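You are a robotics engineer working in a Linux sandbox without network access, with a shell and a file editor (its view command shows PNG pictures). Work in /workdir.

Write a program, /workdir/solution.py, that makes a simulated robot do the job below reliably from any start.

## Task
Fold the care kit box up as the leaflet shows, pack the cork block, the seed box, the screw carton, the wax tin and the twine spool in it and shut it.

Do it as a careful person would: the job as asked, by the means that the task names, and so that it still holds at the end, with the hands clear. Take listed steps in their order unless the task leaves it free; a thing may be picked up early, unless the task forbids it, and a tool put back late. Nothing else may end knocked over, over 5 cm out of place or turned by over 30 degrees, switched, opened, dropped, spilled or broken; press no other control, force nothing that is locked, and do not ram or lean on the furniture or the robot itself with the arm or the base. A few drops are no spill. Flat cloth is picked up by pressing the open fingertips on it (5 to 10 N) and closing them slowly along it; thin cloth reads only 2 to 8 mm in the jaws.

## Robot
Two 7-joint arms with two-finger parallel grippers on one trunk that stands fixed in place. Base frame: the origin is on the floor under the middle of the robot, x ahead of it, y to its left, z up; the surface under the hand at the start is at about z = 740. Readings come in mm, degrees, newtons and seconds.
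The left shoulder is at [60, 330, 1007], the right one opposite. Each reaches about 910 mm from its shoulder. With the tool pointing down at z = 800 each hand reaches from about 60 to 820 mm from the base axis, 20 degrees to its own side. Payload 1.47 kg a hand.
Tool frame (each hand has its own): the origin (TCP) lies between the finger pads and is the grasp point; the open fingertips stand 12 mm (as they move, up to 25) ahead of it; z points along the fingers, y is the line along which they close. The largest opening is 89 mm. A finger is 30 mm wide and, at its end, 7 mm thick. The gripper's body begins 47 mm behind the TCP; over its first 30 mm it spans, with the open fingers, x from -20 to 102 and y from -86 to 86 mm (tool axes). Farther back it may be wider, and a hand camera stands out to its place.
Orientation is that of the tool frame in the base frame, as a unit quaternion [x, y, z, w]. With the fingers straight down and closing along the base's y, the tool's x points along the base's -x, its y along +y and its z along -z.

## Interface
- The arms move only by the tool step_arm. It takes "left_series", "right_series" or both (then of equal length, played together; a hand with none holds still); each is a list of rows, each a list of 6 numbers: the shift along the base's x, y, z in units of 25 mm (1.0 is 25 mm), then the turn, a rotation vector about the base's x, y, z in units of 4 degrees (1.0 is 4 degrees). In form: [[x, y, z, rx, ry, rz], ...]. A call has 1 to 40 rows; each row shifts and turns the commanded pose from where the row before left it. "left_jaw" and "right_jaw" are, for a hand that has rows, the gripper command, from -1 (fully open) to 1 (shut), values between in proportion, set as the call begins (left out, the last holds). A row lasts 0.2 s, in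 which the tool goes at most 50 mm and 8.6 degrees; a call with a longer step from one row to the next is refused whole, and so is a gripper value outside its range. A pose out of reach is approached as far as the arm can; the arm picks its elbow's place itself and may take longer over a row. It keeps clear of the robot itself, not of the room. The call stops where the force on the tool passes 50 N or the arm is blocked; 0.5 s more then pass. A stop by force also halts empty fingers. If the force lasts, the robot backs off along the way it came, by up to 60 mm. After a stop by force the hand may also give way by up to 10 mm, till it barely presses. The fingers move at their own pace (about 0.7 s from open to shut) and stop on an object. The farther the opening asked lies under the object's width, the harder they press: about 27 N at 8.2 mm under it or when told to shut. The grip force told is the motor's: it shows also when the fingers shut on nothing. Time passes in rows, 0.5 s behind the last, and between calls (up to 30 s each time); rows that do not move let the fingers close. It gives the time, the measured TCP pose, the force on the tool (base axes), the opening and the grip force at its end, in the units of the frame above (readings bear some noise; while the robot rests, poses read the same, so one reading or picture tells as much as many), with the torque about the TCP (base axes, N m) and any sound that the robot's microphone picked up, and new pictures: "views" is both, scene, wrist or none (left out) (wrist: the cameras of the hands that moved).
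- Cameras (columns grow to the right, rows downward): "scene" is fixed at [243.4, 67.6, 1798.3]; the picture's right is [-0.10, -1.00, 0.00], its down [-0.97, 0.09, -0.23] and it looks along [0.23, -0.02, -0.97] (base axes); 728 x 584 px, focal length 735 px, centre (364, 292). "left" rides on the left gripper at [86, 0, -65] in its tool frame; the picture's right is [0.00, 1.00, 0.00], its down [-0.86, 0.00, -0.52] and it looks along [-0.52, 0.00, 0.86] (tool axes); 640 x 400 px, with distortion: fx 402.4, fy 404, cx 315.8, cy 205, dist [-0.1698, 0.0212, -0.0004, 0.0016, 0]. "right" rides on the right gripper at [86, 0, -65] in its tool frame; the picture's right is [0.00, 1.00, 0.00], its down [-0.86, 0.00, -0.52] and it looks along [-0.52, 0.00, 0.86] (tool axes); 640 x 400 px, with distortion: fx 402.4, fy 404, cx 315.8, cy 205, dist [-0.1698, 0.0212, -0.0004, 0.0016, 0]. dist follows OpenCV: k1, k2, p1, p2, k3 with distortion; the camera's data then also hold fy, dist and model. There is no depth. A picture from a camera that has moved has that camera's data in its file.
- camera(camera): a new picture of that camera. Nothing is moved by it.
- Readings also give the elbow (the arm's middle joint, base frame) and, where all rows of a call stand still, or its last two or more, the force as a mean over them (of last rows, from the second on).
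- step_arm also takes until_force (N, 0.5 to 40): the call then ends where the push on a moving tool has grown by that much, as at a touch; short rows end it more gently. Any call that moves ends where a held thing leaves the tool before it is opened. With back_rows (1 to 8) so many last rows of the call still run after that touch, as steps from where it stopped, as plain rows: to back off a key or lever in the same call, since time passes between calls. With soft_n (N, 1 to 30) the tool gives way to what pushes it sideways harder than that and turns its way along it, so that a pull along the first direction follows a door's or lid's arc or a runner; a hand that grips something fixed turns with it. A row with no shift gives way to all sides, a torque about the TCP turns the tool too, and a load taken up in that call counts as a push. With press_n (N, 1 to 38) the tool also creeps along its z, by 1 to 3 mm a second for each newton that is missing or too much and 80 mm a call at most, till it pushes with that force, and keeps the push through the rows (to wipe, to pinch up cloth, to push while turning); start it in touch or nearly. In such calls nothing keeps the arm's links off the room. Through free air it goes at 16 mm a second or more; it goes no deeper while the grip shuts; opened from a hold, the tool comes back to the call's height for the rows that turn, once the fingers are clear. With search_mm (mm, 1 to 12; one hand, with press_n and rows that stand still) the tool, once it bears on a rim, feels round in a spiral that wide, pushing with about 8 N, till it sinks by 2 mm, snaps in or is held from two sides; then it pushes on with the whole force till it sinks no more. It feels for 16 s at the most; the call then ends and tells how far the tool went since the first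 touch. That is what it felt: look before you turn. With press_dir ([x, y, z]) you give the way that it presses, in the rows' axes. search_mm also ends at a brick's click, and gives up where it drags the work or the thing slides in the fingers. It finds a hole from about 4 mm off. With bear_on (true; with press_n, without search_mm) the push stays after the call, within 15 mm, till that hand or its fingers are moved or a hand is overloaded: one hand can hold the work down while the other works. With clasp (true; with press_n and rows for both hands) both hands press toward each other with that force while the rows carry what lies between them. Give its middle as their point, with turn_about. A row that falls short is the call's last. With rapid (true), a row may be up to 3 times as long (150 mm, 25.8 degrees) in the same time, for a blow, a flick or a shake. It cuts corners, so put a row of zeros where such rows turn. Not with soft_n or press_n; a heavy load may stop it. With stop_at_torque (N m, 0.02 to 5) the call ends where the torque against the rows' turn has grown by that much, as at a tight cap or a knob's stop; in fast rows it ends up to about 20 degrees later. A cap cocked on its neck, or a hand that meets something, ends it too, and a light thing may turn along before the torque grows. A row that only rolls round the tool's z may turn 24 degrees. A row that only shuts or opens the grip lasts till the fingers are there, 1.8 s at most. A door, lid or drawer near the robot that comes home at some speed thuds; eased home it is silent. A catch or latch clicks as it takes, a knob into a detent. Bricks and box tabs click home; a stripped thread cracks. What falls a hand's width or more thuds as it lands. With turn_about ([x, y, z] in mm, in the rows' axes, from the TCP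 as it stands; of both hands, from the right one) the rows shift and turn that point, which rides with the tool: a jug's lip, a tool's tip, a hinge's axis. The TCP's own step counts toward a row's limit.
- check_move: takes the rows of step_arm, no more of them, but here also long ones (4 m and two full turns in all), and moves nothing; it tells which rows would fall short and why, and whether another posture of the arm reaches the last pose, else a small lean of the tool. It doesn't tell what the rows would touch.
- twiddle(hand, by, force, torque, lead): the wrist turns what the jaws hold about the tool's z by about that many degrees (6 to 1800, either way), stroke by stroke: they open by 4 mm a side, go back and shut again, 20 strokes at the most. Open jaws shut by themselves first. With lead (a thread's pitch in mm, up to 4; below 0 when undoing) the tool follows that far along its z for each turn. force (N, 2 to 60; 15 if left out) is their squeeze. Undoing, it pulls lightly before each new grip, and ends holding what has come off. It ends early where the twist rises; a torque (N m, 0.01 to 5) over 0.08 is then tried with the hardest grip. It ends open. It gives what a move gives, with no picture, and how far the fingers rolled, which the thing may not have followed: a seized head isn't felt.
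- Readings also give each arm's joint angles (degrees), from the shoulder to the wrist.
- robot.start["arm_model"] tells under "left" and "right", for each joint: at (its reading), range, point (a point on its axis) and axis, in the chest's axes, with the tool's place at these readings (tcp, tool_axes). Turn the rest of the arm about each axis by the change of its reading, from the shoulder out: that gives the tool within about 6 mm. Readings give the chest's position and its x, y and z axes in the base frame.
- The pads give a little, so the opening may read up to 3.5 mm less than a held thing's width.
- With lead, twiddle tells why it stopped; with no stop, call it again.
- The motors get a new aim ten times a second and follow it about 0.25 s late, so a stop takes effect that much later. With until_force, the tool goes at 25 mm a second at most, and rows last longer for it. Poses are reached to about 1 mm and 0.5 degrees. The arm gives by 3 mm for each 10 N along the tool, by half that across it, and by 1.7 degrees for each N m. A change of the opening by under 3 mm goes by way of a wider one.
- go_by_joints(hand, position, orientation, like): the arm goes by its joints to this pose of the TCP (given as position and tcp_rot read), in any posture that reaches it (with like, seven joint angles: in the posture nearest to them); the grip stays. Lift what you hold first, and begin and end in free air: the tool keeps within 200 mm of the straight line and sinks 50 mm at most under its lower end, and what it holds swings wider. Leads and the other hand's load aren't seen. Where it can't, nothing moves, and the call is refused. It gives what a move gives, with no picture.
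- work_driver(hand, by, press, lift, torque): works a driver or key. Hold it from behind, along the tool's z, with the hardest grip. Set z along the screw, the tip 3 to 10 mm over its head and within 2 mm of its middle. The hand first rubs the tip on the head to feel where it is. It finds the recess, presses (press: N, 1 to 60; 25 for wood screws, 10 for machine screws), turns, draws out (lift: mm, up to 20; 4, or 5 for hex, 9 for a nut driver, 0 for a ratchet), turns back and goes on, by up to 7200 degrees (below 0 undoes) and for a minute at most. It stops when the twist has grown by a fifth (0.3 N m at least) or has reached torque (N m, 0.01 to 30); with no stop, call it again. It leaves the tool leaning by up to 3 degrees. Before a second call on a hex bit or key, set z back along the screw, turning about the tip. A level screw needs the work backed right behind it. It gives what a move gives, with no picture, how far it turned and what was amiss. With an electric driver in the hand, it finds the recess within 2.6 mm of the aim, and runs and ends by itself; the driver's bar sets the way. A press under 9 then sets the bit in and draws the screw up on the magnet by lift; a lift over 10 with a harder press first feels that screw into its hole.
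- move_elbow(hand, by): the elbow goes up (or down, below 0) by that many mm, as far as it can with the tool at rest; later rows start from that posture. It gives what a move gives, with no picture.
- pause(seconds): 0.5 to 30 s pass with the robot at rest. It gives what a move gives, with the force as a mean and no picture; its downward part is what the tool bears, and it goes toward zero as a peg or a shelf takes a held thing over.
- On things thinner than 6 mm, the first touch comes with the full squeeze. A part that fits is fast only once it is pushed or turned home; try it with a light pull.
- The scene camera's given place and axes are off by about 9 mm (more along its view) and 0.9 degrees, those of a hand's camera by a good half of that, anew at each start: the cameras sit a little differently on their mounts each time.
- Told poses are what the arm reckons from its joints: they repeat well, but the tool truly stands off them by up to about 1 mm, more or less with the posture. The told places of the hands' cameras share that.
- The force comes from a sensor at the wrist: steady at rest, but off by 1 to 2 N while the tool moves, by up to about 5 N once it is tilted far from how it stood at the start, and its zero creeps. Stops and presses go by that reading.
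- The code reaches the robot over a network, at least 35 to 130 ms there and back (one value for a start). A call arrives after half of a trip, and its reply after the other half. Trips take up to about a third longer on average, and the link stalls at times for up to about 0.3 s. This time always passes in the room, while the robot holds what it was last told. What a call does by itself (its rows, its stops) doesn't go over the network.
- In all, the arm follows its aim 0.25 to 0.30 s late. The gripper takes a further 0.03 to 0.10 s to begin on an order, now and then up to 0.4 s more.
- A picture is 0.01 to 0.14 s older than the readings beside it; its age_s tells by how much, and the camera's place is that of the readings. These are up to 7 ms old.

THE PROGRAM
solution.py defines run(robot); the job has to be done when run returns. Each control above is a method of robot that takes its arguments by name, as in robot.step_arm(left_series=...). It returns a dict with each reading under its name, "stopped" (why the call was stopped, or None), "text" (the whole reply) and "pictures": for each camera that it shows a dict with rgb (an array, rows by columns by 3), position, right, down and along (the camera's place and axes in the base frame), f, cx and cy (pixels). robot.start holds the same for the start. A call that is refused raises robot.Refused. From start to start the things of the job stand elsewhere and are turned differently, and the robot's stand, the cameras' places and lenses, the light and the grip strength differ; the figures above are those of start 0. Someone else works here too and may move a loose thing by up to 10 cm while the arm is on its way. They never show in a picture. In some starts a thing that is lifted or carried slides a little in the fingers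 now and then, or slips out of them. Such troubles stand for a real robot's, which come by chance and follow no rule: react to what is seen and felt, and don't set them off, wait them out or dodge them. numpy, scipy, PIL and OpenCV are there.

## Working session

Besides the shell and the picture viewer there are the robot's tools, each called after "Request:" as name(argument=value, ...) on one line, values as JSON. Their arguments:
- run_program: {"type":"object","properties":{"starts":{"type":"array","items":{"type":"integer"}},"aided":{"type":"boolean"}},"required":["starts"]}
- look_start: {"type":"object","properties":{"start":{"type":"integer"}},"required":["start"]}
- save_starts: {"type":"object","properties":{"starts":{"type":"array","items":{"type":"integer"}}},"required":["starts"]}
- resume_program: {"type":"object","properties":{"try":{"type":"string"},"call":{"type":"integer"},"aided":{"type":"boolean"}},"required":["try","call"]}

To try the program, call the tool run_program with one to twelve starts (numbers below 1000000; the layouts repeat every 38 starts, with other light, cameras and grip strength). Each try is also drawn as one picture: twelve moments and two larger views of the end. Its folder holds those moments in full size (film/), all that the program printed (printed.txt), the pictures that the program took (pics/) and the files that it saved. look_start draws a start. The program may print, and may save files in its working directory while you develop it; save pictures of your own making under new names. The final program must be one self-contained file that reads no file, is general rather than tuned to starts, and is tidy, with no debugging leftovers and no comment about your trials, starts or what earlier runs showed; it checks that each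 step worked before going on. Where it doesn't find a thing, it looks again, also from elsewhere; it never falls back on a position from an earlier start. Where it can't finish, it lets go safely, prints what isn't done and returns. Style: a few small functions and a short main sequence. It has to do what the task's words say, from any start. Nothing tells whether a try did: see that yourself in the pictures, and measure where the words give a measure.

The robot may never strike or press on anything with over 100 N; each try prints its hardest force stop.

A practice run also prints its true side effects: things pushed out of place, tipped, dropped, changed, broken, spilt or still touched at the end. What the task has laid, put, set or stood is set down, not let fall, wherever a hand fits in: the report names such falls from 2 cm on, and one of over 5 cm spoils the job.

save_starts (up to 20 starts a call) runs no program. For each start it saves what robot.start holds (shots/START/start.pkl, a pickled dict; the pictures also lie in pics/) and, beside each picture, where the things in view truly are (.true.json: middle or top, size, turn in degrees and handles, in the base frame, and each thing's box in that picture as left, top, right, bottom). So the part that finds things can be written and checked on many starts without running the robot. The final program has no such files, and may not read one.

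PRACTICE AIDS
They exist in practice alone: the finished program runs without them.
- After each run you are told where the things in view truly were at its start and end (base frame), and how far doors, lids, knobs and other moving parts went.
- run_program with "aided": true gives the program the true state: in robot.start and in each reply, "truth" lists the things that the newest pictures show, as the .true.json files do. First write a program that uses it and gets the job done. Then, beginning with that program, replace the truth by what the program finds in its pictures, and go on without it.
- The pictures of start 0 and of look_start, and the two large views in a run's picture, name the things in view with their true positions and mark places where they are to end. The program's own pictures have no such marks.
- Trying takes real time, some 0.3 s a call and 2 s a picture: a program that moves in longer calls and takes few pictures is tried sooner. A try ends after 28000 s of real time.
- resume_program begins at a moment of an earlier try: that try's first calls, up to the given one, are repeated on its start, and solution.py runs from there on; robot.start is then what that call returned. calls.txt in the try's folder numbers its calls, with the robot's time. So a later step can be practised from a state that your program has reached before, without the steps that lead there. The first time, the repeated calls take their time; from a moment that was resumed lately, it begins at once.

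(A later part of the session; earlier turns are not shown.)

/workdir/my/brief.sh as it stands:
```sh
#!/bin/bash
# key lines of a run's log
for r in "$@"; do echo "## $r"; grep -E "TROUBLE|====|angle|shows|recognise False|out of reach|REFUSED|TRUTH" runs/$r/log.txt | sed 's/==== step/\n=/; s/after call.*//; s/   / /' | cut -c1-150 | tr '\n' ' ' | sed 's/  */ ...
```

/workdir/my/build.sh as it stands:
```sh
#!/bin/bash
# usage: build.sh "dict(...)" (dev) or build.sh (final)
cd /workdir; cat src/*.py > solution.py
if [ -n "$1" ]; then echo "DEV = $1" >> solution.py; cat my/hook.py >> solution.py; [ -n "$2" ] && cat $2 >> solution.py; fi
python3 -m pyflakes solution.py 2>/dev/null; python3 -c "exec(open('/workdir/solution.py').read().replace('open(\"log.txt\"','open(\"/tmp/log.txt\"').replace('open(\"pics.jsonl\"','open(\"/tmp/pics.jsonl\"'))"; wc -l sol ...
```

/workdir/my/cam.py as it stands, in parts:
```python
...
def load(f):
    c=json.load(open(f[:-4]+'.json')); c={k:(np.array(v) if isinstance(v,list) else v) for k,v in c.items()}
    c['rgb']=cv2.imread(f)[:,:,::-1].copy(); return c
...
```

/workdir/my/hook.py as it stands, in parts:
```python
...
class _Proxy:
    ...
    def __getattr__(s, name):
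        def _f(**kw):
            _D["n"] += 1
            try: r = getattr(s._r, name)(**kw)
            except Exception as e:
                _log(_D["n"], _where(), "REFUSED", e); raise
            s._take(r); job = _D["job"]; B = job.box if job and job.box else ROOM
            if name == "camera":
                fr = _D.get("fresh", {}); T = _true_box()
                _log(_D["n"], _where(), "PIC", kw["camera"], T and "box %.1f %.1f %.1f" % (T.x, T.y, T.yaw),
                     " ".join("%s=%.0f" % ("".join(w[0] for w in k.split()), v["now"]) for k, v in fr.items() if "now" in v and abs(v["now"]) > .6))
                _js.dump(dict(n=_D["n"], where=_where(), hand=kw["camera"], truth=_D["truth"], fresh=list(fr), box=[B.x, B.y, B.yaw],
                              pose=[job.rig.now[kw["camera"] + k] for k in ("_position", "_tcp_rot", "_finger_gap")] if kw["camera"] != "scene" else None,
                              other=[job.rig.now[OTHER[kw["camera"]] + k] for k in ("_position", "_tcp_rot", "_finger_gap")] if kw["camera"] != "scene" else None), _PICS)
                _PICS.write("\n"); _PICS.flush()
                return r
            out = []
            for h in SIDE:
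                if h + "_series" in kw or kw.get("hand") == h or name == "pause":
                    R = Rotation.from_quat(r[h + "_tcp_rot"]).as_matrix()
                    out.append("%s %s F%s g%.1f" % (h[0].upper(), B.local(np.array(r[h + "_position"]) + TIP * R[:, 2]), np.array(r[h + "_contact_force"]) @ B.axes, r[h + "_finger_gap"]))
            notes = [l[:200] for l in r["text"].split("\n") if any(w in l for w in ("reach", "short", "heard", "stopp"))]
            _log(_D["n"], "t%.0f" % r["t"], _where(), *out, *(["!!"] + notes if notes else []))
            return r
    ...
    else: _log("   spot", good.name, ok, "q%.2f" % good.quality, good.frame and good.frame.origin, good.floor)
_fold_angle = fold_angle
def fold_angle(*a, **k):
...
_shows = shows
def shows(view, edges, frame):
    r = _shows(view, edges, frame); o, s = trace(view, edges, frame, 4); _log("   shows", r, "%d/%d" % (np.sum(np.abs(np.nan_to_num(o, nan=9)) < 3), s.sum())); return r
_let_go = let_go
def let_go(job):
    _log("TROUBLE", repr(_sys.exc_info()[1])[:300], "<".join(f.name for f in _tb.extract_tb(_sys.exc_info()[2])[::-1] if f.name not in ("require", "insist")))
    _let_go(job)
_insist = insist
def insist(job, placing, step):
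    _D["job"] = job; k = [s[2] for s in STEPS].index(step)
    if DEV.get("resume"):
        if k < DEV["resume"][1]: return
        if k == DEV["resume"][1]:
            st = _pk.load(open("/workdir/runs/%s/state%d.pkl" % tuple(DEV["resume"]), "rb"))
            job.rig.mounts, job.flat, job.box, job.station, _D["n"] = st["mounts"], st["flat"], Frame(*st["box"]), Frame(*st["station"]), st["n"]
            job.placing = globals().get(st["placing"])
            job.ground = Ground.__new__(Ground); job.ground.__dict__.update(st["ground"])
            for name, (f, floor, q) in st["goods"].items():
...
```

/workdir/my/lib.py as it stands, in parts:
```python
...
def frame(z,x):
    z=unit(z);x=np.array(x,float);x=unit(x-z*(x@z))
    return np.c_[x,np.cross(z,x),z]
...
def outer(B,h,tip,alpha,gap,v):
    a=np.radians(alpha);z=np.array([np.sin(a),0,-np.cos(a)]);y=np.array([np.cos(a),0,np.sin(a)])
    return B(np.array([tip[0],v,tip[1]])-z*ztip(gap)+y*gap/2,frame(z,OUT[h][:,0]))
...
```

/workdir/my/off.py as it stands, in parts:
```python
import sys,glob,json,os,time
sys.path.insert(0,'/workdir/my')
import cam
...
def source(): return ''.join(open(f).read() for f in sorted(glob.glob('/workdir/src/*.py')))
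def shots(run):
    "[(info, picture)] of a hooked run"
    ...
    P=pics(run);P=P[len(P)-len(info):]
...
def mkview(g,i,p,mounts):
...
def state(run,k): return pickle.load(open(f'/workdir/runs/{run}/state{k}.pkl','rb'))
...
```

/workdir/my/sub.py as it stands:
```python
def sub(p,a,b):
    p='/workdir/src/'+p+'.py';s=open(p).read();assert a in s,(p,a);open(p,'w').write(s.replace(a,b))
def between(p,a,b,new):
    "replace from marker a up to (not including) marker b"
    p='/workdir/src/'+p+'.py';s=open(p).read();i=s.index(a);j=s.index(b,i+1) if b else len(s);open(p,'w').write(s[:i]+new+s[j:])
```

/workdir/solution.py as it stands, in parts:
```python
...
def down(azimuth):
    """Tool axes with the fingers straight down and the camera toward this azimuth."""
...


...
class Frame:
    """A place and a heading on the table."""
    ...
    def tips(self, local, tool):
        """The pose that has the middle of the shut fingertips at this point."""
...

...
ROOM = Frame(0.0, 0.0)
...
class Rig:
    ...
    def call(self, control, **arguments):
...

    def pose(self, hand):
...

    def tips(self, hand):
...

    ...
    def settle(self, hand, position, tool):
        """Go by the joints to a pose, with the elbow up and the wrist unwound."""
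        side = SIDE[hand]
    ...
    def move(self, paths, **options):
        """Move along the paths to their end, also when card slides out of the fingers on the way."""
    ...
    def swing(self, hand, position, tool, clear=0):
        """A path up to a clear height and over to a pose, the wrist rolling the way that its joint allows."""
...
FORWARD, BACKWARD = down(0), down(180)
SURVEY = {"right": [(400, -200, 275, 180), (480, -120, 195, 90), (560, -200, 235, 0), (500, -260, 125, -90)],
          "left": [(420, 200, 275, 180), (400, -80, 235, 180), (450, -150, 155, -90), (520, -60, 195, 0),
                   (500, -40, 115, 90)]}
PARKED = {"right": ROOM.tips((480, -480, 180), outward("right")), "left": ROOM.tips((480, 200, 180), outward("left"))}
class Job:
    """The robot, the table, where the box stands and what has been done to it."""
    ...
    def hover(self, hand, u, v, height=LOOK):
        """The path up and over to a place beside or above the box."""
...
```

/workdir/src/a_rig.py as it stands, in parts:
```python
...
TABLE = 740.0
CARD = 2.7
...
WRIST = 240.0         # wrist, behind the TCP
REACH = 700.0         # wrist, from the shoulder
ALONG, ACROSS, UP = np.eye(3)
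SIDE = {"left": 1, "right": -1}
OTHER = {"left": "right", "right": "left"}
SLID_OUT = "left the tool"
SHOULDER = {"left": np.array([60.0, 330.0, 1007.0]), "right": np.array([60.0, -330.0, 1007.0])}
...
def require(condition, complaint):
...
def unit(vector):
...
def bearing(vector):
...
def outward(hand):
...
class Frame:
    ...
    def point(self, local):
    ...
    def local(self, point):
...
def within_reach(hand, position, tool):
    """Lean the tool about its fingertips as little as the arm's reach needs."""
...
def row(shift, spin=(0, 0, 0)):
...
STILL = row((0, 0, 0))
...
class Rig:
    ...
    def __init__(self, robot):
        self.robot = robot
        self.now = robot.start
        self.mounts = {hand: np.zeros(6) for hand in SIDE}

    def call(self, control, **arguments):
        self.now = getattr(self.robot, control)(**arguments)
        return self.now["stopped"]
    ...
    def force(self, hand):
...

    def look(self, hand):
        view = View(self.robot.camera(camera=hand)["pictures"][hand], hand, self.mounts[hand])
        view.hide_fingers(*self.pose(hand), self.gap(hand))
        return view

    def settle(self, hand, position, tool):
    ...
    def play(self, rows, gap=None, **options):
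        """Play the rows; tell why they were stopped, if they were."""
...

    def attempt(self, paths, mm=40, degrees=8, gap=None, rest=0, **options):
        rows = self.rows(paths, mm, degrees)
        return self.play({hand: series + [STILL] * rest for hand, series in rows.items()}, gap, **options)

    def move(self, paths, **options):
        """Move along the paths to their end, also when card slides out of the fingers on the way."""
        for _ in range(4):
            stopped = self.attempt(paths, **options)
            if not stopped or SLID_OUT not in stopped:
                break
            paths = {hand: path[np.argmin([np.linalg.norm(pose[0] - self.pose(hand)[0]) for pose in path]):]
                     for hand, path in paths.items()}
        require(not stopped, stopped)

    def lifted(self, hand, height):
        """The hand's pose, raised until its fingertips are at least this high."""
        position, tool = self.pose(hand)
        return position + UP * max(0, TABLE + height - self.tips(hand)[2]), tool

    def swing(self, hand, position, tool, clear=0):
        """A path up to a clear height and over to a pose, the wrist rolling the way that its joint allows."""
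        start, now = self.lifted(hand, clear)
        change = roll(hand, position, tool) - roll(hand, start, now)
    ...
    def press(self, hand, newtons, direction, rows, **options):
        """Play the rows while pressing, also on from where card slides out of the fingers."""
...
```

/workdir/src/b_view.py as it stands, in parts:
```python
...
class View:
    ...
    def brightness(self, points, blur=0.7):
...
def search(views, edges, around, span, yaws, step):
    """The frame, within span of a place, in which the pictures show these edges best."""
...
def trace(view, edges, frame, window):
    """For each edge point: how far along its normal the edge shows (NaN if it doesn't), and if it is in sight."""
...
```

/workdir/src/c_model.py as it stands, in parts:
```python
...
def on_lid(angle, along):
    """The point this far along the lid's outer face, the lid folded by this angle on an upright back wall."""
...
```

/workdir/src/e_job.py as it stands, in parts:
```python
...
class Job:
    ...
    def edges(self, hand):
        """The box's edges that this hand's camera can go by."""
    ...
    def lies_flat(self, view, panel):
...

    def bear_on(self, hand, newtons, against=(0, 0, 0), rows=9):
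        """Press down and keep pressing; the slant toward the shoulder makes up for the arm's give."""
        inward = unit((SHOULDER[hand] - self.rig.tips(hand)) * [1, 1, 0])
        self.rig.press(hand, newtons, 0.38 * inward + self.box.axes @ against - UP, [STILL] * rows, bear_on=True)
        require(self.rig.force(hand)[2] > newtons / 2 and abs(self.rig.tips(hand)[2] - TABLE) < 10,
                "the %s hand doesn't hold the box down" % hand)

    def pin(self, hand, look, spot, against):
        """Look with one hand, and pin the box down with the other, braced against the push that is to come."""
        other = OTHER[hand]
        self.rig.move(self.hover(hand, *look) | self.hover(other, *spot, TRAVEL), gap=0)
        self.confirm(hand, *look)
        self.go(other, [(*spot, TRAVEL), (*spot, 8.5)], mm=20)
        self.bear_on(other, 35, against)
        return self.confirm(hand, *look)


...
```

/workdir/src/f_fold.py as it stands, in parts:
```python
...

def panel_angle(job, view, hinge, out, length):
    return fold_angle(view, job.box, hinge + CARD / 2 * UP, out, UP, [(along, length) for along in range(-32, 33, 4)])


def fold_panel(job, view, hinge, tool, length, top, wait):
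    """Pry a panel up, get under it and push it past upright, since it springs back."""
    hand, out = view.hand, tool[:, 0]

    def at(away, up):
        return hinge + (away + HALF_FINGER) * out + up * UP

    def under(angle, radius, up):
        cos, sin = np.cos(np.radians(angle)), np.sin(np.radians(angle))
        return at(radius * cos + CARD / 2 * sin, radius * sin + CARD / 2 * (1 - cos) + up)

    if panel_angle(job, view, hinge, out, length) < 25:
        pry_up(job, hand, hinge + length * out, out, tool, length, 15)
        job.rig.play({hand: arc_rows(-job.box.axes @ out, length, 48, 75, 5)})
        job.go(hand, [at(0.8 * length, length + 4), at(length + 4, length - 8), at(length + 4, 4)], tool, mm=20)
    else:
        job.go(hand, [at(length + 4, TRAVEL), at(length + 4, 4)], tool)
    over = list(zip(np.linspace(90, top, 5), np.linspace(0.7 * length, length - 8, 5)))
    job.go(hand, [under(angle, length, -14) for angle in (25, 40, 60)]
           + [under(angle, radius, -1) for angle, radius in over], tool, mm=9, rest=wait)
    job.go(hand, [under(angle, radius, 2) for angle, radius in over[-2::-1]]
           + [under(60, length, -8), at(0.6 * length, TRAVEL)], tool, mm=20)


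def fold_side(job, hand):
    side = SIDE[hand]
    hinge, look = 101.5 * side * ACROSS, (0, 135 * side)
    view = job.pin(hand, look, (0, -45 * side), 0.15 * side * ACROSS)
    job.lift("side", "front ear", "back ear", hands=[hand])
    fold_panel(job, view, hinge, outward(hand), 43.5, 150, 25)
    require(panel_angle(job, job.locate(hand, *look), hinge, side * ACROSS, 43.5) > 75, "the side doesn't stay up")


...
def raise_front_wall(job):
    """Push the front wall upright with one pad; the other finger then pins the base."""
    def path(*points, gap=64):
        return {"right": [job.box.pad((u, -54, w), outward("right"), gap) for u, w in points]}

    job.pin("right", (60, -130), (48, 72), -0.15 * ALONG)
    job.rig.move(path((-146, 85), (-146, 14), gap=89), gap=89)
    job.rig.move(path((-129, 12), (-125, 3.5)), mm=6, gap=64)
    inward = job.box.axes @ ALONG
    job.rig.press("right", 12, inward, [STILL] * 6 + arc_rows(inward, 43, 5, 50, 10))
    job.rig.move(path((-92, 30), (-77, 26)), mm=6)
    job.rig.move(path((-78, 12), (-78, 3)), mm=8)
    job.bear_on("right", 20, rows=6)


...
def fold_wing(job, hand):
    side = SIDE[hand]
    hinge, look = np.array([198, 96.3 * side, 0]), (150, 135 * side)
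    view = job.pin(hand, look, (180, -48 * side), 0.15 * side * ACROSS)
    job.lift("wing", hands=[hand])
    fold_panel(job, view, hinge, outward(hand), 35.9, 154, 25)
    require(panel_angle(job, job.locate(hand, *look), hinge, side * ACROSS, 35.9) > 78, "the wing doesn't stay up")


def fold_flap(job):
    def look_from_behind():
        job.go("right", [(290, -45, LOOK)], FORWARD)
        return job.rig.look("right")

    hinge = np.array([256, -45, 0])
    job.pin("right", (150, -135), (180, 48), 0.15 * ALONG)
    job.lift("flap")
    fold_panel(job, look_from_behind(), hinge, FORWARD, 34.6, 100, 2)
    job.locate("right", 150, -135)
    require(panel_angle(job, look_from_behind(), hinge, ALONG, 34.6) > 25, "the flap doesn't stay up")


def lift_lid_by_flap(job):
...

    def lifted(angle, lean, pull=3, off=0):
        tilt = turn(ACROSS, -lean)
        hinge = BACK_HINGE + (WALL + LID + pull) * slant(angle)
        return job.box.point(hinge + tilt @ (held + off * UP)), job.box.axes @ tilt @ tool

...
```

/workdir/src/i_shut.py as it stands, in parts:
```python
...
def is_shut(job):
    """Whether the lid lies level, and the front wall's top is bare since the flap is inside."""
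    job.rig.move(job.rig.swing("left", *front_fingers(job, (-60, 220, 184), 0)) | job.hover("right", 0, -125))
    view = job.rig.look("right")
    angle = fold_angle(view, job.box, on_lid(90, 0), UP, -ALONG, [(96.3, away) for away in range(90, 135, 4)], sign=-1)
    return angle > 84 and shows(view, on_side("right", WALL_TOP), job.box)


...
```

```bash
cd /workdir; python3 - <<'E'
import pickle,numpy as np
np.set_printoptions(precision=2,suppress=True,linewidth=200)
st=pickle.load(open('/workdir/shots/1/start.pkl','rb'))
for h in ('left','right'):
    m=st['arm_model'][h]
    print(h)
    for k in range(7): print(m['at'][k],m['range'][k],m['point'][k],m['axis'][k])
    print(m['tcp'],m['tool_axes'])
E
ls runs/049_start1/pics | head -5; cat runs/049_start1/pics/$(ls runs/049_start1/pics | grep json | tail -1) | head -c 600; grep -n "like\|elbow" my/*.py | head
```

```text
left
93.07 [-175.0, 175.0] [60.0, 330.0, 0.0] [0.0, 0.0, -1.0]
-27.22 [-116.0, 118.0] [60.0, 330.0, 0.0] [0.9986, -0.0536, 0.0]
-69.47 [-175.0, 175.0] [67.2, 463.8, 260.6] [-0.0245, -0.4568, -0.8893]
120.83 [-3.0, 181.0] [115.4, 444.8, 269.0] [0.3948, 0.8128, -0.4284]
-26.89 [-175.0, 175.0] [419.3, 274.4, 225.6] [-0.7761, 0.5446, 0.318]
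71.3 [-95.0, 178.0] [419.3, 274.4, 225.6] [0.5745, 0.8185, 0.0005]
-144.87 [-175.0, 175.0] [481.8, 230.6, 128.8] [-0.0025, 0.0012, 1.0]
[482.1, 230.4, -21.0] [[-1.0, -0.001, -0.0025], [-0.001, 1.0, -0.0012], [0.0025, -0.0012, -1.0]]
right
48.28 [-175.0, 175.0] [60.0, -330.0, 0.0] [0.0, 0.0, 1.0]
-18.33 [-116.0, 118.0] [60.0, -330.0, 0.0] [-0.7464, 0.6655, 0.0]
-11.13 [-175.0, 175.0] [-1.3, -398.8, 278.1] [-0.2093, -0.2347, 0.9493]
118.64 [-3.0, 181.0] [38.8, -369.0, 294.3] [-0.6103, 0.7898, 0.0607]
-3.56 [-175.0, 175.0] [316.9, -155.1, 307.3] [0.7708, 0.6098, -0.1842]
79.41 [-95.0, 178.0] [316.9, -155.1, 307.3] [-0.6205, 0.7842, -0.0004]
-141.63 [-175.0, 175.0] [376.5, -108.0, 210.2] [-0.0001, -0.0005, -1.0]
[376.5, -108.0, 60.4] [[-1.0, 0.0003, 0.0001], [0.0003, 1.0, -0.0005], [-0.0001, -0.0005, -1.0]]
000_left.json
000_left.png
000_right.json
000_right.png
000_scene.json
{"position": [366.3, -106.9, 985.2], "right": [0.0003, 1.0, -0.0059], "down": [0.8591, 0.0027, 0.5118], "along": [0.5118, -0.0052, -0.8591], "f": 402.4, "cx": 315.8, "cy": 205.0, "fy": 404.0, "dist": [-0.1698, 0.0212, -0.0004, 0.0016, 0], "model": "radial", "age_s": 0.034}my/lib.py:64:    def joints(s,h,p,R,like=None):
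my/lib.py:65:        if like is None:
my/lib.py:66:            like,e=s.kin[h].solve(np.array(p,float),R);print('like',like,e)
my/lib.py:67:        s.call('go_by_joints',hand=h,position=[float(x) for x in p],orientation=Rot.from_matrix(R).as_quat().tolist(),like=[float(x) for x in like])
```

```bash
cd /workdir; cat src/*.py > solution.py; cat >> solution.py <<'E'

def run(robot):
    job = Job(robot); rig = job.rig
    job.box = Frame(470, -141, 0)
    def show(tag): print(tag, np.round(rig.now["left_joint angles"]).astype(int), np.round(rig.now["left_elbow"]).astype(int), "OOR" if "out of reach" in rig.now["text"] else "")
    rig.move({"right": [PARKED["right"]]})
    rig.settle("left", *ROOM.tips((420, 200, 275), down(180))); show("settle")
    for s in SURVEY["left"]:
        rig.move({"left": [ROOM.tips(s[:3], down(s[3]))]}); show(str(s))
    for u, v, h in ((0, 45, 66), (0, 135, 146), (-100, 140, 66), (48, 72, 66), (-20, 190, 146), (190, 50, 66), (-20, 190, 146)):
        rig.move(job.hover("left", u, v, h)); show("hover %d %d" % (u, v))
    rig.move(rig.swing("left", *ROOM.tips((430, 150, 230), down(180)))); show("overlook")
    for x, y, az, slot in ((547, 215, -164, (-22, 57)), (480, 292, -163, (-22, -56)), (574, 312, -172, (-24, 1))):
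        for h in (146, 66):
            rig.move(rig.swing("left", *ROOM.tips((x, y, h), down(az)))); show("good %d" % h)
        for p in ((-20, 190, 66), (*slot, 66), (-20, 190, 146)):
            rig.move(rig.swing("left", *job.box.tips(p, BACKWARD))); show(str(p))
E
```

```text
(no output)
```

Request:
run_program(starts=[1], aided=true)

```text
start 1: the program ran to its end; ended at 71 s after 30 calls; force stops 0; side effects: none; picture: runs/050_start1/film.png
truly, at the start (base frame, mm): care kit box middle [579.0, -211.0, 741.0], turned -83.0 degrees; cork block middle [547.0, 215.0, 763.0], turned 16.0 degrees; care kit box inside top [581.0, -210.0, 743.0], turned -83.0 degrees; seed box middle [480.0, 292.0, 762.0], turned 17.0 degrees; screw carton middle [574.0, 312.0, 765.0], turned 8.0 degrees; wax tin middle [521.0, 117.0, 763.0], turned 13.0 degrees; twine spool middle [614.0, 138.0, 767.0], turned 13.0 degrees; goods board middle [548.0, 213.0, 746.0], turned 13.0 degrees; care kit box left front ear middle [467.0, -100.0, 741.0], turned to -0.0 degrees (shut 90.0, open 0.0); care kit box inner wall middle [435.0, -228.0, 741.0], turned to 0.0 degrees (shut 90.0, open 0.0); care kit box wall top middle [459.0, -225.0, 741.0], turned to -0.0 degrees (shut 90.0, open 0.0); care kit box front wall middle [484.0, -222.0, 741.0], turned to -0.0 degrees (shut 90.0, open 0.0); care kit leaflet middle [821.0, 191.0, 873.0], turned -99.0 degrees; care kit box left side middle [564.0, -88.0, 741.0], turned to 0.0 degrees (shut 90.0, open 0.0); care kit box right front ear middle [496.0, -344.0, 741.0], turned to -0.0 degrees (shut 90.0, open 0.0); care kit box left back ear middle [659.0, -77.0, 741.0], turned to 0.0 degrees (shut 90.0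, open 0.0)
truly, at the end (base frame, mm): care kit box middle [579.0, -211.0, 741.0], turned -83.0 degrees; cork block middle [547.0, 215.0, 763.0], turned 16.0 degrees; care kit box inside top [581.0, -210.0, 743.0], turned -83.0 degrees; seed box middle [480.0, 292.0, 762.0], turned 17.0 degrees; screw carton middle [574.0, 312.0, 765.0], turned 8.0 degrees; wax tin middle [521.0, 117.0, 763.0], turned 13.0 degrees; twine spool middle [614.0, 138.0, 767.0], turned 13.0 degrees; care kit box left front ear middle [467.0, -100.0, 741.0], turned to -0.0 degrees (shut 90.0, open 0.0); care kit box left side middle [564.0, -88.0, 741.0], turned to 0.0 degrees (shut 90.0, open 0.0); care kit box right front ear middle [496.0, -344.0, 741.0], turned to -0.0 degrees (shut 90.0, open 0.0); goods board middle [548.0, 213.0, 746.0], turned 13.0 degrees; care kit box inner wall middle [435.0, -228.0, 741.0], turned to 0.0 degrees (shut 90.0, open 0.0); care kit box wall top middle [459.0, -225.0, 741.0], turned to -0.0 degrees (shut 90.0, open 0.0); care kit box front wall middle [484.0, -222.0, 741.0], turned to -0.0 degrees (shut 90.0, open 0.0); care kit box right side middle [594.0, -333.0, 741.0], turned to 0.0 degrees (shut 90.0, open 0.0); purple t-shirt middle [515.0, -526.0, 766.0], its own corners (two of the hem, then the upper outer ends) [[427.0, -479.0, 742.0], [543.0, -597.0, 742.0], [562.0, -575.0, 756.0], [493.0, -452.0, 741.0]], the middle of its top edge [622.0, -591.0, 748.0], 20% lying open
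truly, parts that move: care kit box left front ear turns from 90 (shut) to 0 (open) degrees: -0 at the start, -0 to -0 on the way, -0 at the end; care kit box inner wall turns from 90 (shut) to 0 (open) degrees: 0 at the start, 0 to 0 on the way, 0 at the end; care kit box wall top turns from 90 (shut) to 0 (open) degrees: -0 at the start, -0 to -0 on the way, -0 at the end; care kit box front wall turns from 90 (shut) to 0 (open) degrees: -0 at the start, -0 to -0 on the way, -0 at the end; care kit box left side turns from 90 (shut) to 0 (open) degrees: 0 at the start, 0 to 0 on the way, 0 at the end; care kit box right front ear turns from 90 (shut) to 0 (open) degrees: -0 at the start, -0 to -0 on the way, -0 at the end; care kit box left back ear turns from 90 (shut) to 0 (open) degrees: 0 at the start, 0 to 0 on the way, 0 at the end; care kit box right side turns from 90 (shut) to 0 (open) degrees: 0 at the start, 0 to 0 on the way, 0 at the end
settle [  46  -20  -22  124   -8   75 -153] [  35  384 1299] 
(420, 200, 275, 180) [  46  -20  -22  123   -8   76 -153] [  36  382 1299] 
(400, -80, 235, 180) [  56   11   -6   98    1   71 -131] [ 125  244 1284] 
(450, -150, 155, -90) [ 64  32 -17  82  10  68 -45] [ 162  158 1227] 
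(520, -60, 195, 0) [ 66  31 -35  82  18  73  30] [ 163  171 1237] 
(500, -40, 115, 90) [ 81  36 -51  97  31  62 111] [ 130  141 1226] 
hover 0 45 [ 83  42 -46  95  34  59 115] [ 126  115 1202] 
hover 0 135 [ 90  25 -58 107  24  61 112] [ 103  180 1260] 
hover -100 140 [106  18 -60 130  23  43 120] [  71  208 1278] 
hover 48 72 [ 75  44 -44  90  34  60 111] [ 156  117 1191] 
hover -20 190 [ 98  12 -66 120  14  55 115] [  95  239 1288] 
hover 190 50 [ 53  64 -39  52  38  66 111] [ 255  126 1101] 
hover -20 190 [ 99  13 -66 120  15  55 115] [  94  235 1287] 
overlook [ 109  -42  -65  123  -38   80 -122] [ 162  484 1241] 
good 146 [ 123  -42  -96  112  -45   70 -120] [ 212  468 1223] 
good 66 [ 128  -47 -105  116  -53   62 -116] [ 236  474 1199] 
(-20, 190, 66) [ 146  -46 -102  121  -54   62 -107] [ 271  409 1202] 
(-22, 57, 66) [ 174  -53 -111  100  -54   66 -101] [ 308  308 1169] 
(-20, 190, 146) [ 140  -43  -91  117  -46   70 -111] [ 247  416 1222] 
good 146 [  96  -47  -78  128  -49   72 -121] [ 134  532 1213] 
good 66 [ 102  -49  -92  133  -58   63 -117] [ 159  535 1199] 
(-20, 190, 66) [ 146  -49 -100  120  -56   64 -106] [ 276  415 1194] 
(-22, -56, 66) [175 -76 -93  92 -76  86 -93] [ 348  301 1077] OOR
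(-20, 190, 146) [144 -71 -78 114 -68  93 -99] [ 312  448 1112] 
good 146 [ 117  -76  -77  106  -73   98 -126] [ 233  558 1088] 
good 66 [ 116  -82  -85  111  -81   92 -124] [ 235  566 1055] 
(-20, 190, 66) [144 -79 -85 118 -78  89 -97] [ 323  455 1069] 
(-24, 1, 66) [175 -80 -89  92 -80  90 -92] [ 351  301 1060] OOR
(-20, 190, 146) [146 -76 -76 114 -72  97 -98] [ 321  447 1089]
```

```bash
cd /workdir; python3 - <<'E'
s=open('solution.py').read()
s=s.replace('''"OOR" if "out of reach" in rig.now["text"] else "")
''','''"OOR" if "out of reach" in rig.now["text"] else "")
    show0 = show
    def show(tag):
        show0(tag)
        if abs(rig.now["left_joint angles"][2]) > 30 and any(k in tag for k in ("0 135", "good 66", "overlook", "-20 190")):
            t = rig.now["t"]; p = rig.pose("left")[0]; rig.call("move_elbow", hand="left", by=150)
            show0("   elbow %.1fs %s" % (rig.now["t"] - t, np.round(rig.pose("left")[0] - p, 1)))
''')
open('solution.py','w').write(s)
E
```

```text
(no output)
```

Request:
run_program(starts=[1], aided=true)

```text
start 1: the program ran to its end; ended at 76 s after 32 calls; force stops 0; side effects: none; picture: runs/051_start1/film.png
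truly, at the start (base frame, mm): care kit box middle [579.0, -211.0, 741.0], turned -83.0 degrees; cork block middle [547.0, 215.0, 763.0], turned 16.0 degrees; care kit box inside top [581.0, -210.0, 743.0], turned -83.0 degrees; seed box middle [480.0, 292.0, 762.0], turned 17.0 degrees; screw carton middle [574.0, 312.0, 765.0], turned 8.0 degrees; wax tin middle [521.0, 117.0, 763.0], turned 13.0 degrees; twine spool middle [614.0, 138.0, 767.0], turned 13.0 degrees; goods board middle [548.0, 213.0, 746.0], turned 13.0 degrees; care kit box left front ear middle [467.0, -100.0, 741.0], turned to -0.0 degrees (shut 90.0, open 0.0); care kit box inner wall middle [435.0, -228.0, 741.0], turned to 0.0 degrees (shut 90.0, open 0.0); care kit box wall top middle [459.0, -225.0, 741.0], turned to -0.0 degrees (shut 90.0, open 0.0); care kit box front wall middle [484.0, -222.0, 741.0], turned to -0.0 degrees (shut 90.0, open 0.0); care kit leaflet middle [821.0, 191.0, 873.0], turned -99.0 degrees; care kit box left side middle [564.0, -88.0, 741.0], turned to 0.0 degrees (shut 90.0, open 0.0); care kit box right front ear middle [496.0, -344.0, 741.0], turned to -0.0 degrees (shut 90.0, open 0.0); care kit box left back ear middle [659.0, -77.0, 741.0], turned to 0.0 degrees (shut 90.0, open 0.0)
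truly, at the end (base frame, mm): care kit box middle [579.0, -211.0, 741.0], turned -83.0 degrees; cork block middle [547.0, 215.0, 763.0], turned 16.0 degrees; care kit box inside top [581.0, -210.0, 743.0], turned -83.0 degrees; seed box middle [480.0, 292.0, 762.0], turned 17.0 degrees; screw carton middle [574.0, 312.0, 765.0], turned 8.0 degrees; wax tin middle [521.0, 117.0, 763.0], turned 13.0 degrees; twine spool middle [614.0, 138.0, 767.0], turned 13.0 degrees; care kit box left front ear middle [467.0, -100.0, 741.0], turned to -0.0 degrees (shut 90.0, open 0.0); care kit box left side middle [564.0, -88.0, 741.0], turned to 0.0 degrees (shut 90.0, open 0.0); care kit box right front ear middle [496.0, -344.0, 741.0], turned to -0.0 degrees (shut 90.0, open 0.0); goods board middle [548.0, 213.0, 746.0], turned 13.0 degrees; care kit box inner wall middle [435.0, -228.0, 741.0], turned to 0.0 degrees (shut 90.0, open 0.0); care kit box wall top middle [459.0, -225.0, 741.0], turned to -0.0 degrees (shut 90.0, open 0.0); care kit box front wall middle [484.0, -222.0, 741.0], turned to -0.0 degrees (shut 90.0, open 0.0); care kit box right side middle [594.0, -333.0, 741.0], turned to 0.0 degrees (shut 90.0, open 0.0); purple t-shirt middle [515.0, -526.0, 766.0], its own corners (two of the hem, then the upper outer ends) [[427.0, -479.0, 742.0], [543.0, -597.0, 742.0], [562.0, -575.0, 756.0], [493.0, -452.0, 741.0]], the middle of its top edge [622.0, -591.0, 748.0], 20% lying open
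truly, parts that move: care kit box left front ear turns from 90 (shut) to 0 (open) degrees: -0 at the start, -0 to -0 on the way, -0 at the end; care kit box inner wall turns from 90 (shut) to 0 (open) degrees: 0 at the start, 0 to 0 on the way, 0 at the end; care kit box wall top turns from 90 (shut) to 0 (open) degrees: -0 at the start, -0 to -0 on the way, -0 at the end; care kit box front wall turns from 90 (shut) to 0 (open) degrees: -0 at the start, -0 to -0 on the way, -0 at the end; care kit box left side turns from 90 (shut) to 0 (open) degrees: 0 at the start, 0 to 0 on the way, 0 at the end; care kit box right front ear turns from 90 (shut) to 0 (open) degrees: -0 at the start, -0 to -0 on the way, -0 at the end; care kit box left back ear turns from 90 (shut) to 0 (open) degrees: 0 at the start, 0 to 0 on the way, 0 at the end; care kit box right side turns from 90 (shut) to 0 (open) degrees: 0 at the start, 0 to 0 on the way, 0 at the end
settle [  46  -20  -22  124   -8   75 -153] [  34  384 1299] 
(420, 200, 275, 180) [  46  -20  -22  124   -8   75 -153] [  35  384 1299] 
(400, -80, 235, 180) [  56   11   -6   98    1   71 -131] [ 125  244 1284] 
(450, -150, 155, -90) [ 64  32 -17  82  10  67 -45] [ 163  158 1227] 
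(520, -60, 195, 0) [ 68  31 -37  82  19  73  29] [ 160  169 1236] 
(500, -40, 115, 90) [ 82  36 -51  97  31  62 111] [ 130  141 1226] 
hover 0 45 [ 83  42 -46  95  34  59 115] [ 126  114 1201] 
hover 0 135 [ 91  24 -58 108  24  60 113] [ 103  183 1262] 
   elbow 1.4s [ 0.4 -0.3  0.1] [ 66  16 -30 109  10  57 123] [ 134  225 1276] OOR
hover -100 140 [ 73  10 -26 131   7  40 132] [ 110  245 1288] 
hover 48 72 [ 59  37 -22  91  16  55 121] [ 188  156 1212] 
hover -20 190 [ 64   7 -29 120   4  55 123] [ 118  270 1293] 
hover 190 50 [ 45  58 -20  56  20  61 117] [ 266  147 1119] 
hover -20 190 [ 63   6 -28 120   3  55 123] [ 117  272 1293] 
overlook [  70  -16  -40  125  -11   67 -144] [  77  383 1299] 
   elbow 1.4s [ 0.3 -0.1 -0.1] [  35  -12   -8  126   -2   66 -152] [  55  343 1304] OOR
good 146 [  27   10  -15  115    3   56 -153] [ 154  297 1287] 
good 66 [  26   17  -13  120    5   44 -154] [ 185  282 1273] 
(-20, 190, 66) [  38   13   -2  125    0   42 -145] [ 154  259 1280] 
(-22, 57, 66) [  47   27    0  104    0   49 -134] [ 184  198 1243] 
(-20, 190, 146) [  38    6   -2  120    0   55 -145] [ 126  281 1293] 
good 146 [  22   -6  -16  133   -2   52 -156] [  86  336 1303] 
good 66 [  21    4  -16  137    2   39 -159] [ 132  318 1296] 
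(-20, 190, 66) [  41   13   -6  125    2   42 -145] [ 152  256 1280] 
(-22, -56, 66) [  54   44    0   75    0   60 -127] [ 204  135 1179] 
(-20, 190, 146) [  40    6   -5  120    1   54 -145] [ 125  281 1293] 
good 146 [  23   12  -22  112    6   56 -174] [ 170  305 1283] 
good 66 [  18   20  -17  117    8   45 -175] [ 203  299 1266] 
(-20, 190, 66) [  38   13   -3  125    0   42 -145] [ 154  258 1280] 
(-24, 1, 66) [  50   35    1   92    0   54 -129] [ 195  169 1218] 
(-20, 190, 146) [  40    5   -4  120    0   54 -145] [ 123  282 1294]
```

```bash
cd /workdir; cat > /tmp/e.py <<'E'
import sys; sys.path.insert(0,'/workdir/my')
from sub import *
sub('a_rig','''        self.mounts = {hand: np.zeros(6) for hand in SIDE}

''','''        self.mounts = {hand: np.zeros(6) for hand in SIDE}
        self.bearing = {}

''')
sub('a_rig','''    def look(self, hand):
''','''    def look(self, hand):
        """Take a picture, having first put the elbow back up if rolling the wrist has swung it out."""
        if abs(self.now[hand + "_joint angles"][2]) > 35:
            self.call("move_elbow", hand=hand, by=150)
''')
between('a_rig','    def attempt(','    def lifted(','''    def attempt(self, paths, mm=40, degrees=8, gap=None, rest=0, **options):
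        """Move along the paths; tell why their end was not reached, if it wasn't."""
        self.ease_off(*paths)
        rows = self.rows(paths, mm, degrees)
        stopped = self.play({hand: series + [STILL] * rest for hand, series in rows.items()}, gap, **options)
        short = max(np.linalg.norm(self.pose(hand)[0] - within_reach(hand, *path[-1])[0]) for hand, path in paths.items())
        return stopped or ("the place is out of reach" if "out of reach" in self.now["text"] and short > 6 else None)

    def move(self, paths, **options):
        """Move along the paths to their end, also when card slides out of the fingers on the way."""
        for _ in range(4):
            stopped = self.attempt(paths, **options)
            if not stopped or SLID_OUT not in stopped:
                break
            for hand, push in self.bearing.items():
                if self.force(hand)[2] < np.linalg.norm(push) / 2:
                    self.bear_on(hand, push)
            paths = {hand: path[np.argmin([np.linalg.norm(pose[0] - self.pose(hand)[0]) for pose in path]):]
                     for hand, path in paths.items()}
        require(not stopped, stopped)

''')
sub('a_rig','''            rows = rows[int(re.search(r"\\d+", stopped).group()) - 1:]
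        require(not stopped, stopped)
''','''            rows = rows[int(re.search(r"\\d+", stopped).group()) - 1:]
        require(not stopped, stopped)

    def bear_on(self, hand, push):
        """Push with this force and keep pushing while the other hand works."""
        newtons = float(np.linalg.norm(push))
        self.press(hand, newtons, push, [STILL] * 9, bear_on=True)
        self.bearing[hand] = push
        require(self.force(hand)[2] > newtons / 2 and abs(self.tips(hand)[2] - TABLE) < 10,
                "the %s hand doesn't hold the box down" % hand)

    def ease_off(self, *hands):
        """Take a lasting push back the way it was put on, so that the fingers don't drag the card."""
        for hand in hands:
            if hand in self.bearing:
                self.play({hand: [row(-GIVE * self.bearing.pop(hand) / 3)] * 3})
''')
sub('a_rig','''REACH = 700.0         # wrist, from the shoulder
''','''REACH = 700.0         # wrist, from the shoulder
GIVE = 0.95           # of an arm that bears on the table, for each newton
''')
between('e_job','    def bear_on(','    def pin(','''    def bear_on(self, hand, newtons, against=(0, 0, 0)):
        """Press down and keep pressing; the slant toward the shoulder makes up for the arm's give."""
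        inward = unit((SHOULDER[hand] - self.rig.tips(hand)) * [1, 1, 0])
        self.rig.bear_on(hand, newtons * unit(0.33 * inward + self.box.axes @ against - UP))

''')
sub('f_fold','job.bear_on("right", 20, rows=6)','job.bear_on("right", 20)')
between('b_view','def shows(',None,'''def shows(view, edges, frame):
    """Whether the picture shows most of these edges."""
    return np.mean(np.abs(np.nan_to_num(trace(view, edges, frame, 4)[0], nan=9)) < 3) > 0.5


def fold_angle(view, frame, hinge, out, up, spots, least, sign=1):
    """How far a panel is folded from out toward up: where its edge, swung through the picture, meets a step in light.

    The spots on its edge are given as lengths along the hinge and away from it. With no step, the least angle is told.
    """
    angles = np.arange(least - 2, 120)
    arc = np.outer(np.cos(np.radians(angles)), out) + np.outer(np.sin(np.radians(angles)), up)
    light = view.brightness(frame.point([hinge + along * np.cross(out, up) + away * arc for along, away in spots]))
    steps = sign * np.nan_to_num(light[:, 4:] - light[:, :-4]).mean(0)
    return angles[2 + steps.argmax()] if steps.max() > 8 else least
''')
between('f_fold','def panel_angle(','    def at(','''def panel_angle(job, view, hinge, out, length, least=66):
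    spots = [(along, length) for along in range(-32, 33, 4)]
    return fold_angle(view, job.box, hinge + CARD / 2 * UP, out, UP, spots, least)


def fold_panel(job, view, panel, hinge, tool, length, top, wait):
    """Pry a panel up, get under it and push it past upright, since it springs back."""
    hand, out = view.hand, tool[:, 0]

''')
sub('f_fold','    if panel_angle(job, view, hinge, out, length) < 25:','    if job.lies_flat(view, panel) or panel_angle(job, view, hinge, out, length, least=5) < 25:')
sub('f_fold','fold_panel(job, view, hinge, outward(hand), 43.5','fold_panel(job, view, "side", hinge, outward(hand), 43.5')
sub('f_fold','fold_panel(job, view, hinge, outward(hand), 35.9','fold_panel(job, view, "wing", hinge, outward(hand), 35.9')
sub('f_fold','fold_panel(job, look_from_behind(), hinge','fold_panel(job, look_from_behind(), "flap", hinge')
sub('f_fold','hinge, ALONG, 34.6) > 25','hinge, ALONG, 34.6, least=-10) > 25')
sub('i_shut','''    angle = fold_angle(view, job.box, on_lid(90, 0), UP, -ALONG, [(96.3, away) for away in range(90, 135, 4)], sign=-1)
''','''    spots = [(96.3, away) for away in range(90, 135, 4)]
    angle = fold_angle(view, job.box, on_lid(90, 0), UP, -ALONG, spots, least=60, sign=-1)
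''')
s=open('/workdir/my/hook.py').read()
s=s.replace('''if h + "_series" in kw or kw.get("hand") == h or name == "pause":''','''if h + "_series" in kw or kw.get("hand") == h or name == "pause" or (job and h in job.rig.bearing and r["stopped"]):''')
s=s.replace('''r[h + "_finger_gap"]))
''','''r[h + "_finger_gap"]) + (" j3=%.0f" % r[h + "_joint angles"][2] if abs(r[h + "_joint angles"][2]) > 55 else ""))
''')
s=s.replace('''if any(w in l for w in ("reach", "short", "heard", "stopp"))]''','''if any(w in l for w in ("reach", "short", "heard", "stopp")) and name != "move_elbow"]''')
s=s.replace('''"%d/%d" % (np.sum(np.abs(np.nan_to_num(o, nan=9)) < 3), s.sum())''','''"%d/%d" % (np.sum(np.abs(np.nan_to_num(o, nan=9)) < 3), len(o))''')
open('/workdir/my/hook.py','w').write(s)
E
python3 /tmp/e.py; my/build.sh "dict(tries=3)"
cat > /tmp/t6.py <<'E'
import sys; sys.path.insert(0,'/workdir/my')
from off import *
src=source().replace("    return angles[2 + steps.argmax()] if","    global STEP; STEP=steps.max()\n    return angles[2 + steps.argmax()] if")
g={}; exec(src,g)
A=np.array
for run in sys.argv[1:]:
    st=state(run,1); out=[]
    J=g['Job'].__new__(g['Job'])
    for i,p in shots(run):
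        v=mkview(g,i,p,st['mounts']) if 'care kit box' in i['truth'] else None
        if v is None: continue
        J.box=g['Frame'](*i['box']); s=g['SIDE'][i['hand']]; T=i['truth']; h=i['hand']
        pos=J.box.local(i['pose'][0])
        if abs(pos[1]*s-135)<3 and abs(pos[0])<3 and h+' side' in i['fresh']:
            out.append('s%.0f:%d/%.0f%s'%(T[h+' side']['now'],g['panel_angle'](J,v,A([0,101.5*s,0]),A([0,s,0]),43.5),g['STEP'],'F' if J.lies_flat(v,'side') else ''))
        if abs(pos[1]*s-135)<3 and abs(pos[0]-150)<3:
            out.append('w%.0f:%d/%.0f%s'%(T[h+' lid wing']['now'],g['panel_angle'](J,v,A([198,96.3*s,0]),A([0,s,0]),35.9),g['STEP'],'F' if J.lies_flat(v,'wing') else ''))
        if 'behind' in i['where']:
            out.append('f%.0f:%d/%.0f%s'%(T['lid flap']['now'],g['panel_angle'](J,v,A([256,-45,0]),A([1,0,0]),34.6,-10),g['STEP'],'F' if J.lies_flat(v,'flap') else ''))
        if 'crease' in i['where'] : out.append('iw%d'%J.lies_flat(v,'inner wall'))
        if 'is_shut' in i['where']: out.append('lid%.0f:%d/%.0f'%(T['lid']['now'],g['fold_angle'](v,J.box,g['on_lid'](90,0),g['UP'],-g['ALONG'],[(96.3, away) for away in range(90, 135, 4)],60,-1),g['STEP']))
    print(run,*out)
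E
python3 /tmp/t6.py 049_start{0,1,2,3}
```

```text
1390 solution.py
049_start0 s0:66/7F s0:66/6F s83:82/51 s83:82/33 s83:82/46 s86:85/41
049_start1 s0:66/6F s0:66/5F s82:81/68 s0:66/6F s0:66/6F s84:82/59 s84:82/44 s84:83/49 s80:79/56 s82:80/61 s82:81/62 s79:77/71 s79:83/70 s79:79/78 s79:78/81 iw0 s79:86/66 s79:79/75 s79:78/78 iw0 w0:66/4F w0:66/2F w87:84/42 w87:86/36 w87:83/48 f0:3/65F w87:82/46 f47:48/61 w1:66/-1 w1:66/5F w88:88/50
049_start2 s0:66/6F s0:66/6F s84:82/71 s0:66/6F s0:66/6F s83:82/64 s83:82/72 s83:84/59 s81:81/72 s84:82/67 s84:82/68 s80:78/66 s80:81/82 s80:81/93 s80:78/94 iw0 w0:66/4F w0:66/3F w90:86/61 w90:89/37 w90:87/60 f0:5/105F w90:83/50 f45:47/73 w1:66/4F w1:66/7F w88:86/52 lid93:94/63
049_start3 s0:66/7F s0:66/7F s83:82/79 s0:66/3F s0:66/5F s83:83/56 s83:82/61 s83:83/59 s83:83/66 s83:82/75 s80:79/75 s80:83/92 s80:81/84 s80:79/93 iw0 s80:88/73 s80:81/86 s80:81/82 iw0 w0:66/4F w0:66/6F w87:84/59 w87:88/37 w87:83/61 w90:87/63
```

```bash
cd /workdir; sed -i 's/if steps.max() > 8 else least/if steps.max() > 14 else least/' src/b_view.py; my/build.sh "dict(tries=3)"
```

```text
1390 solution.py
```

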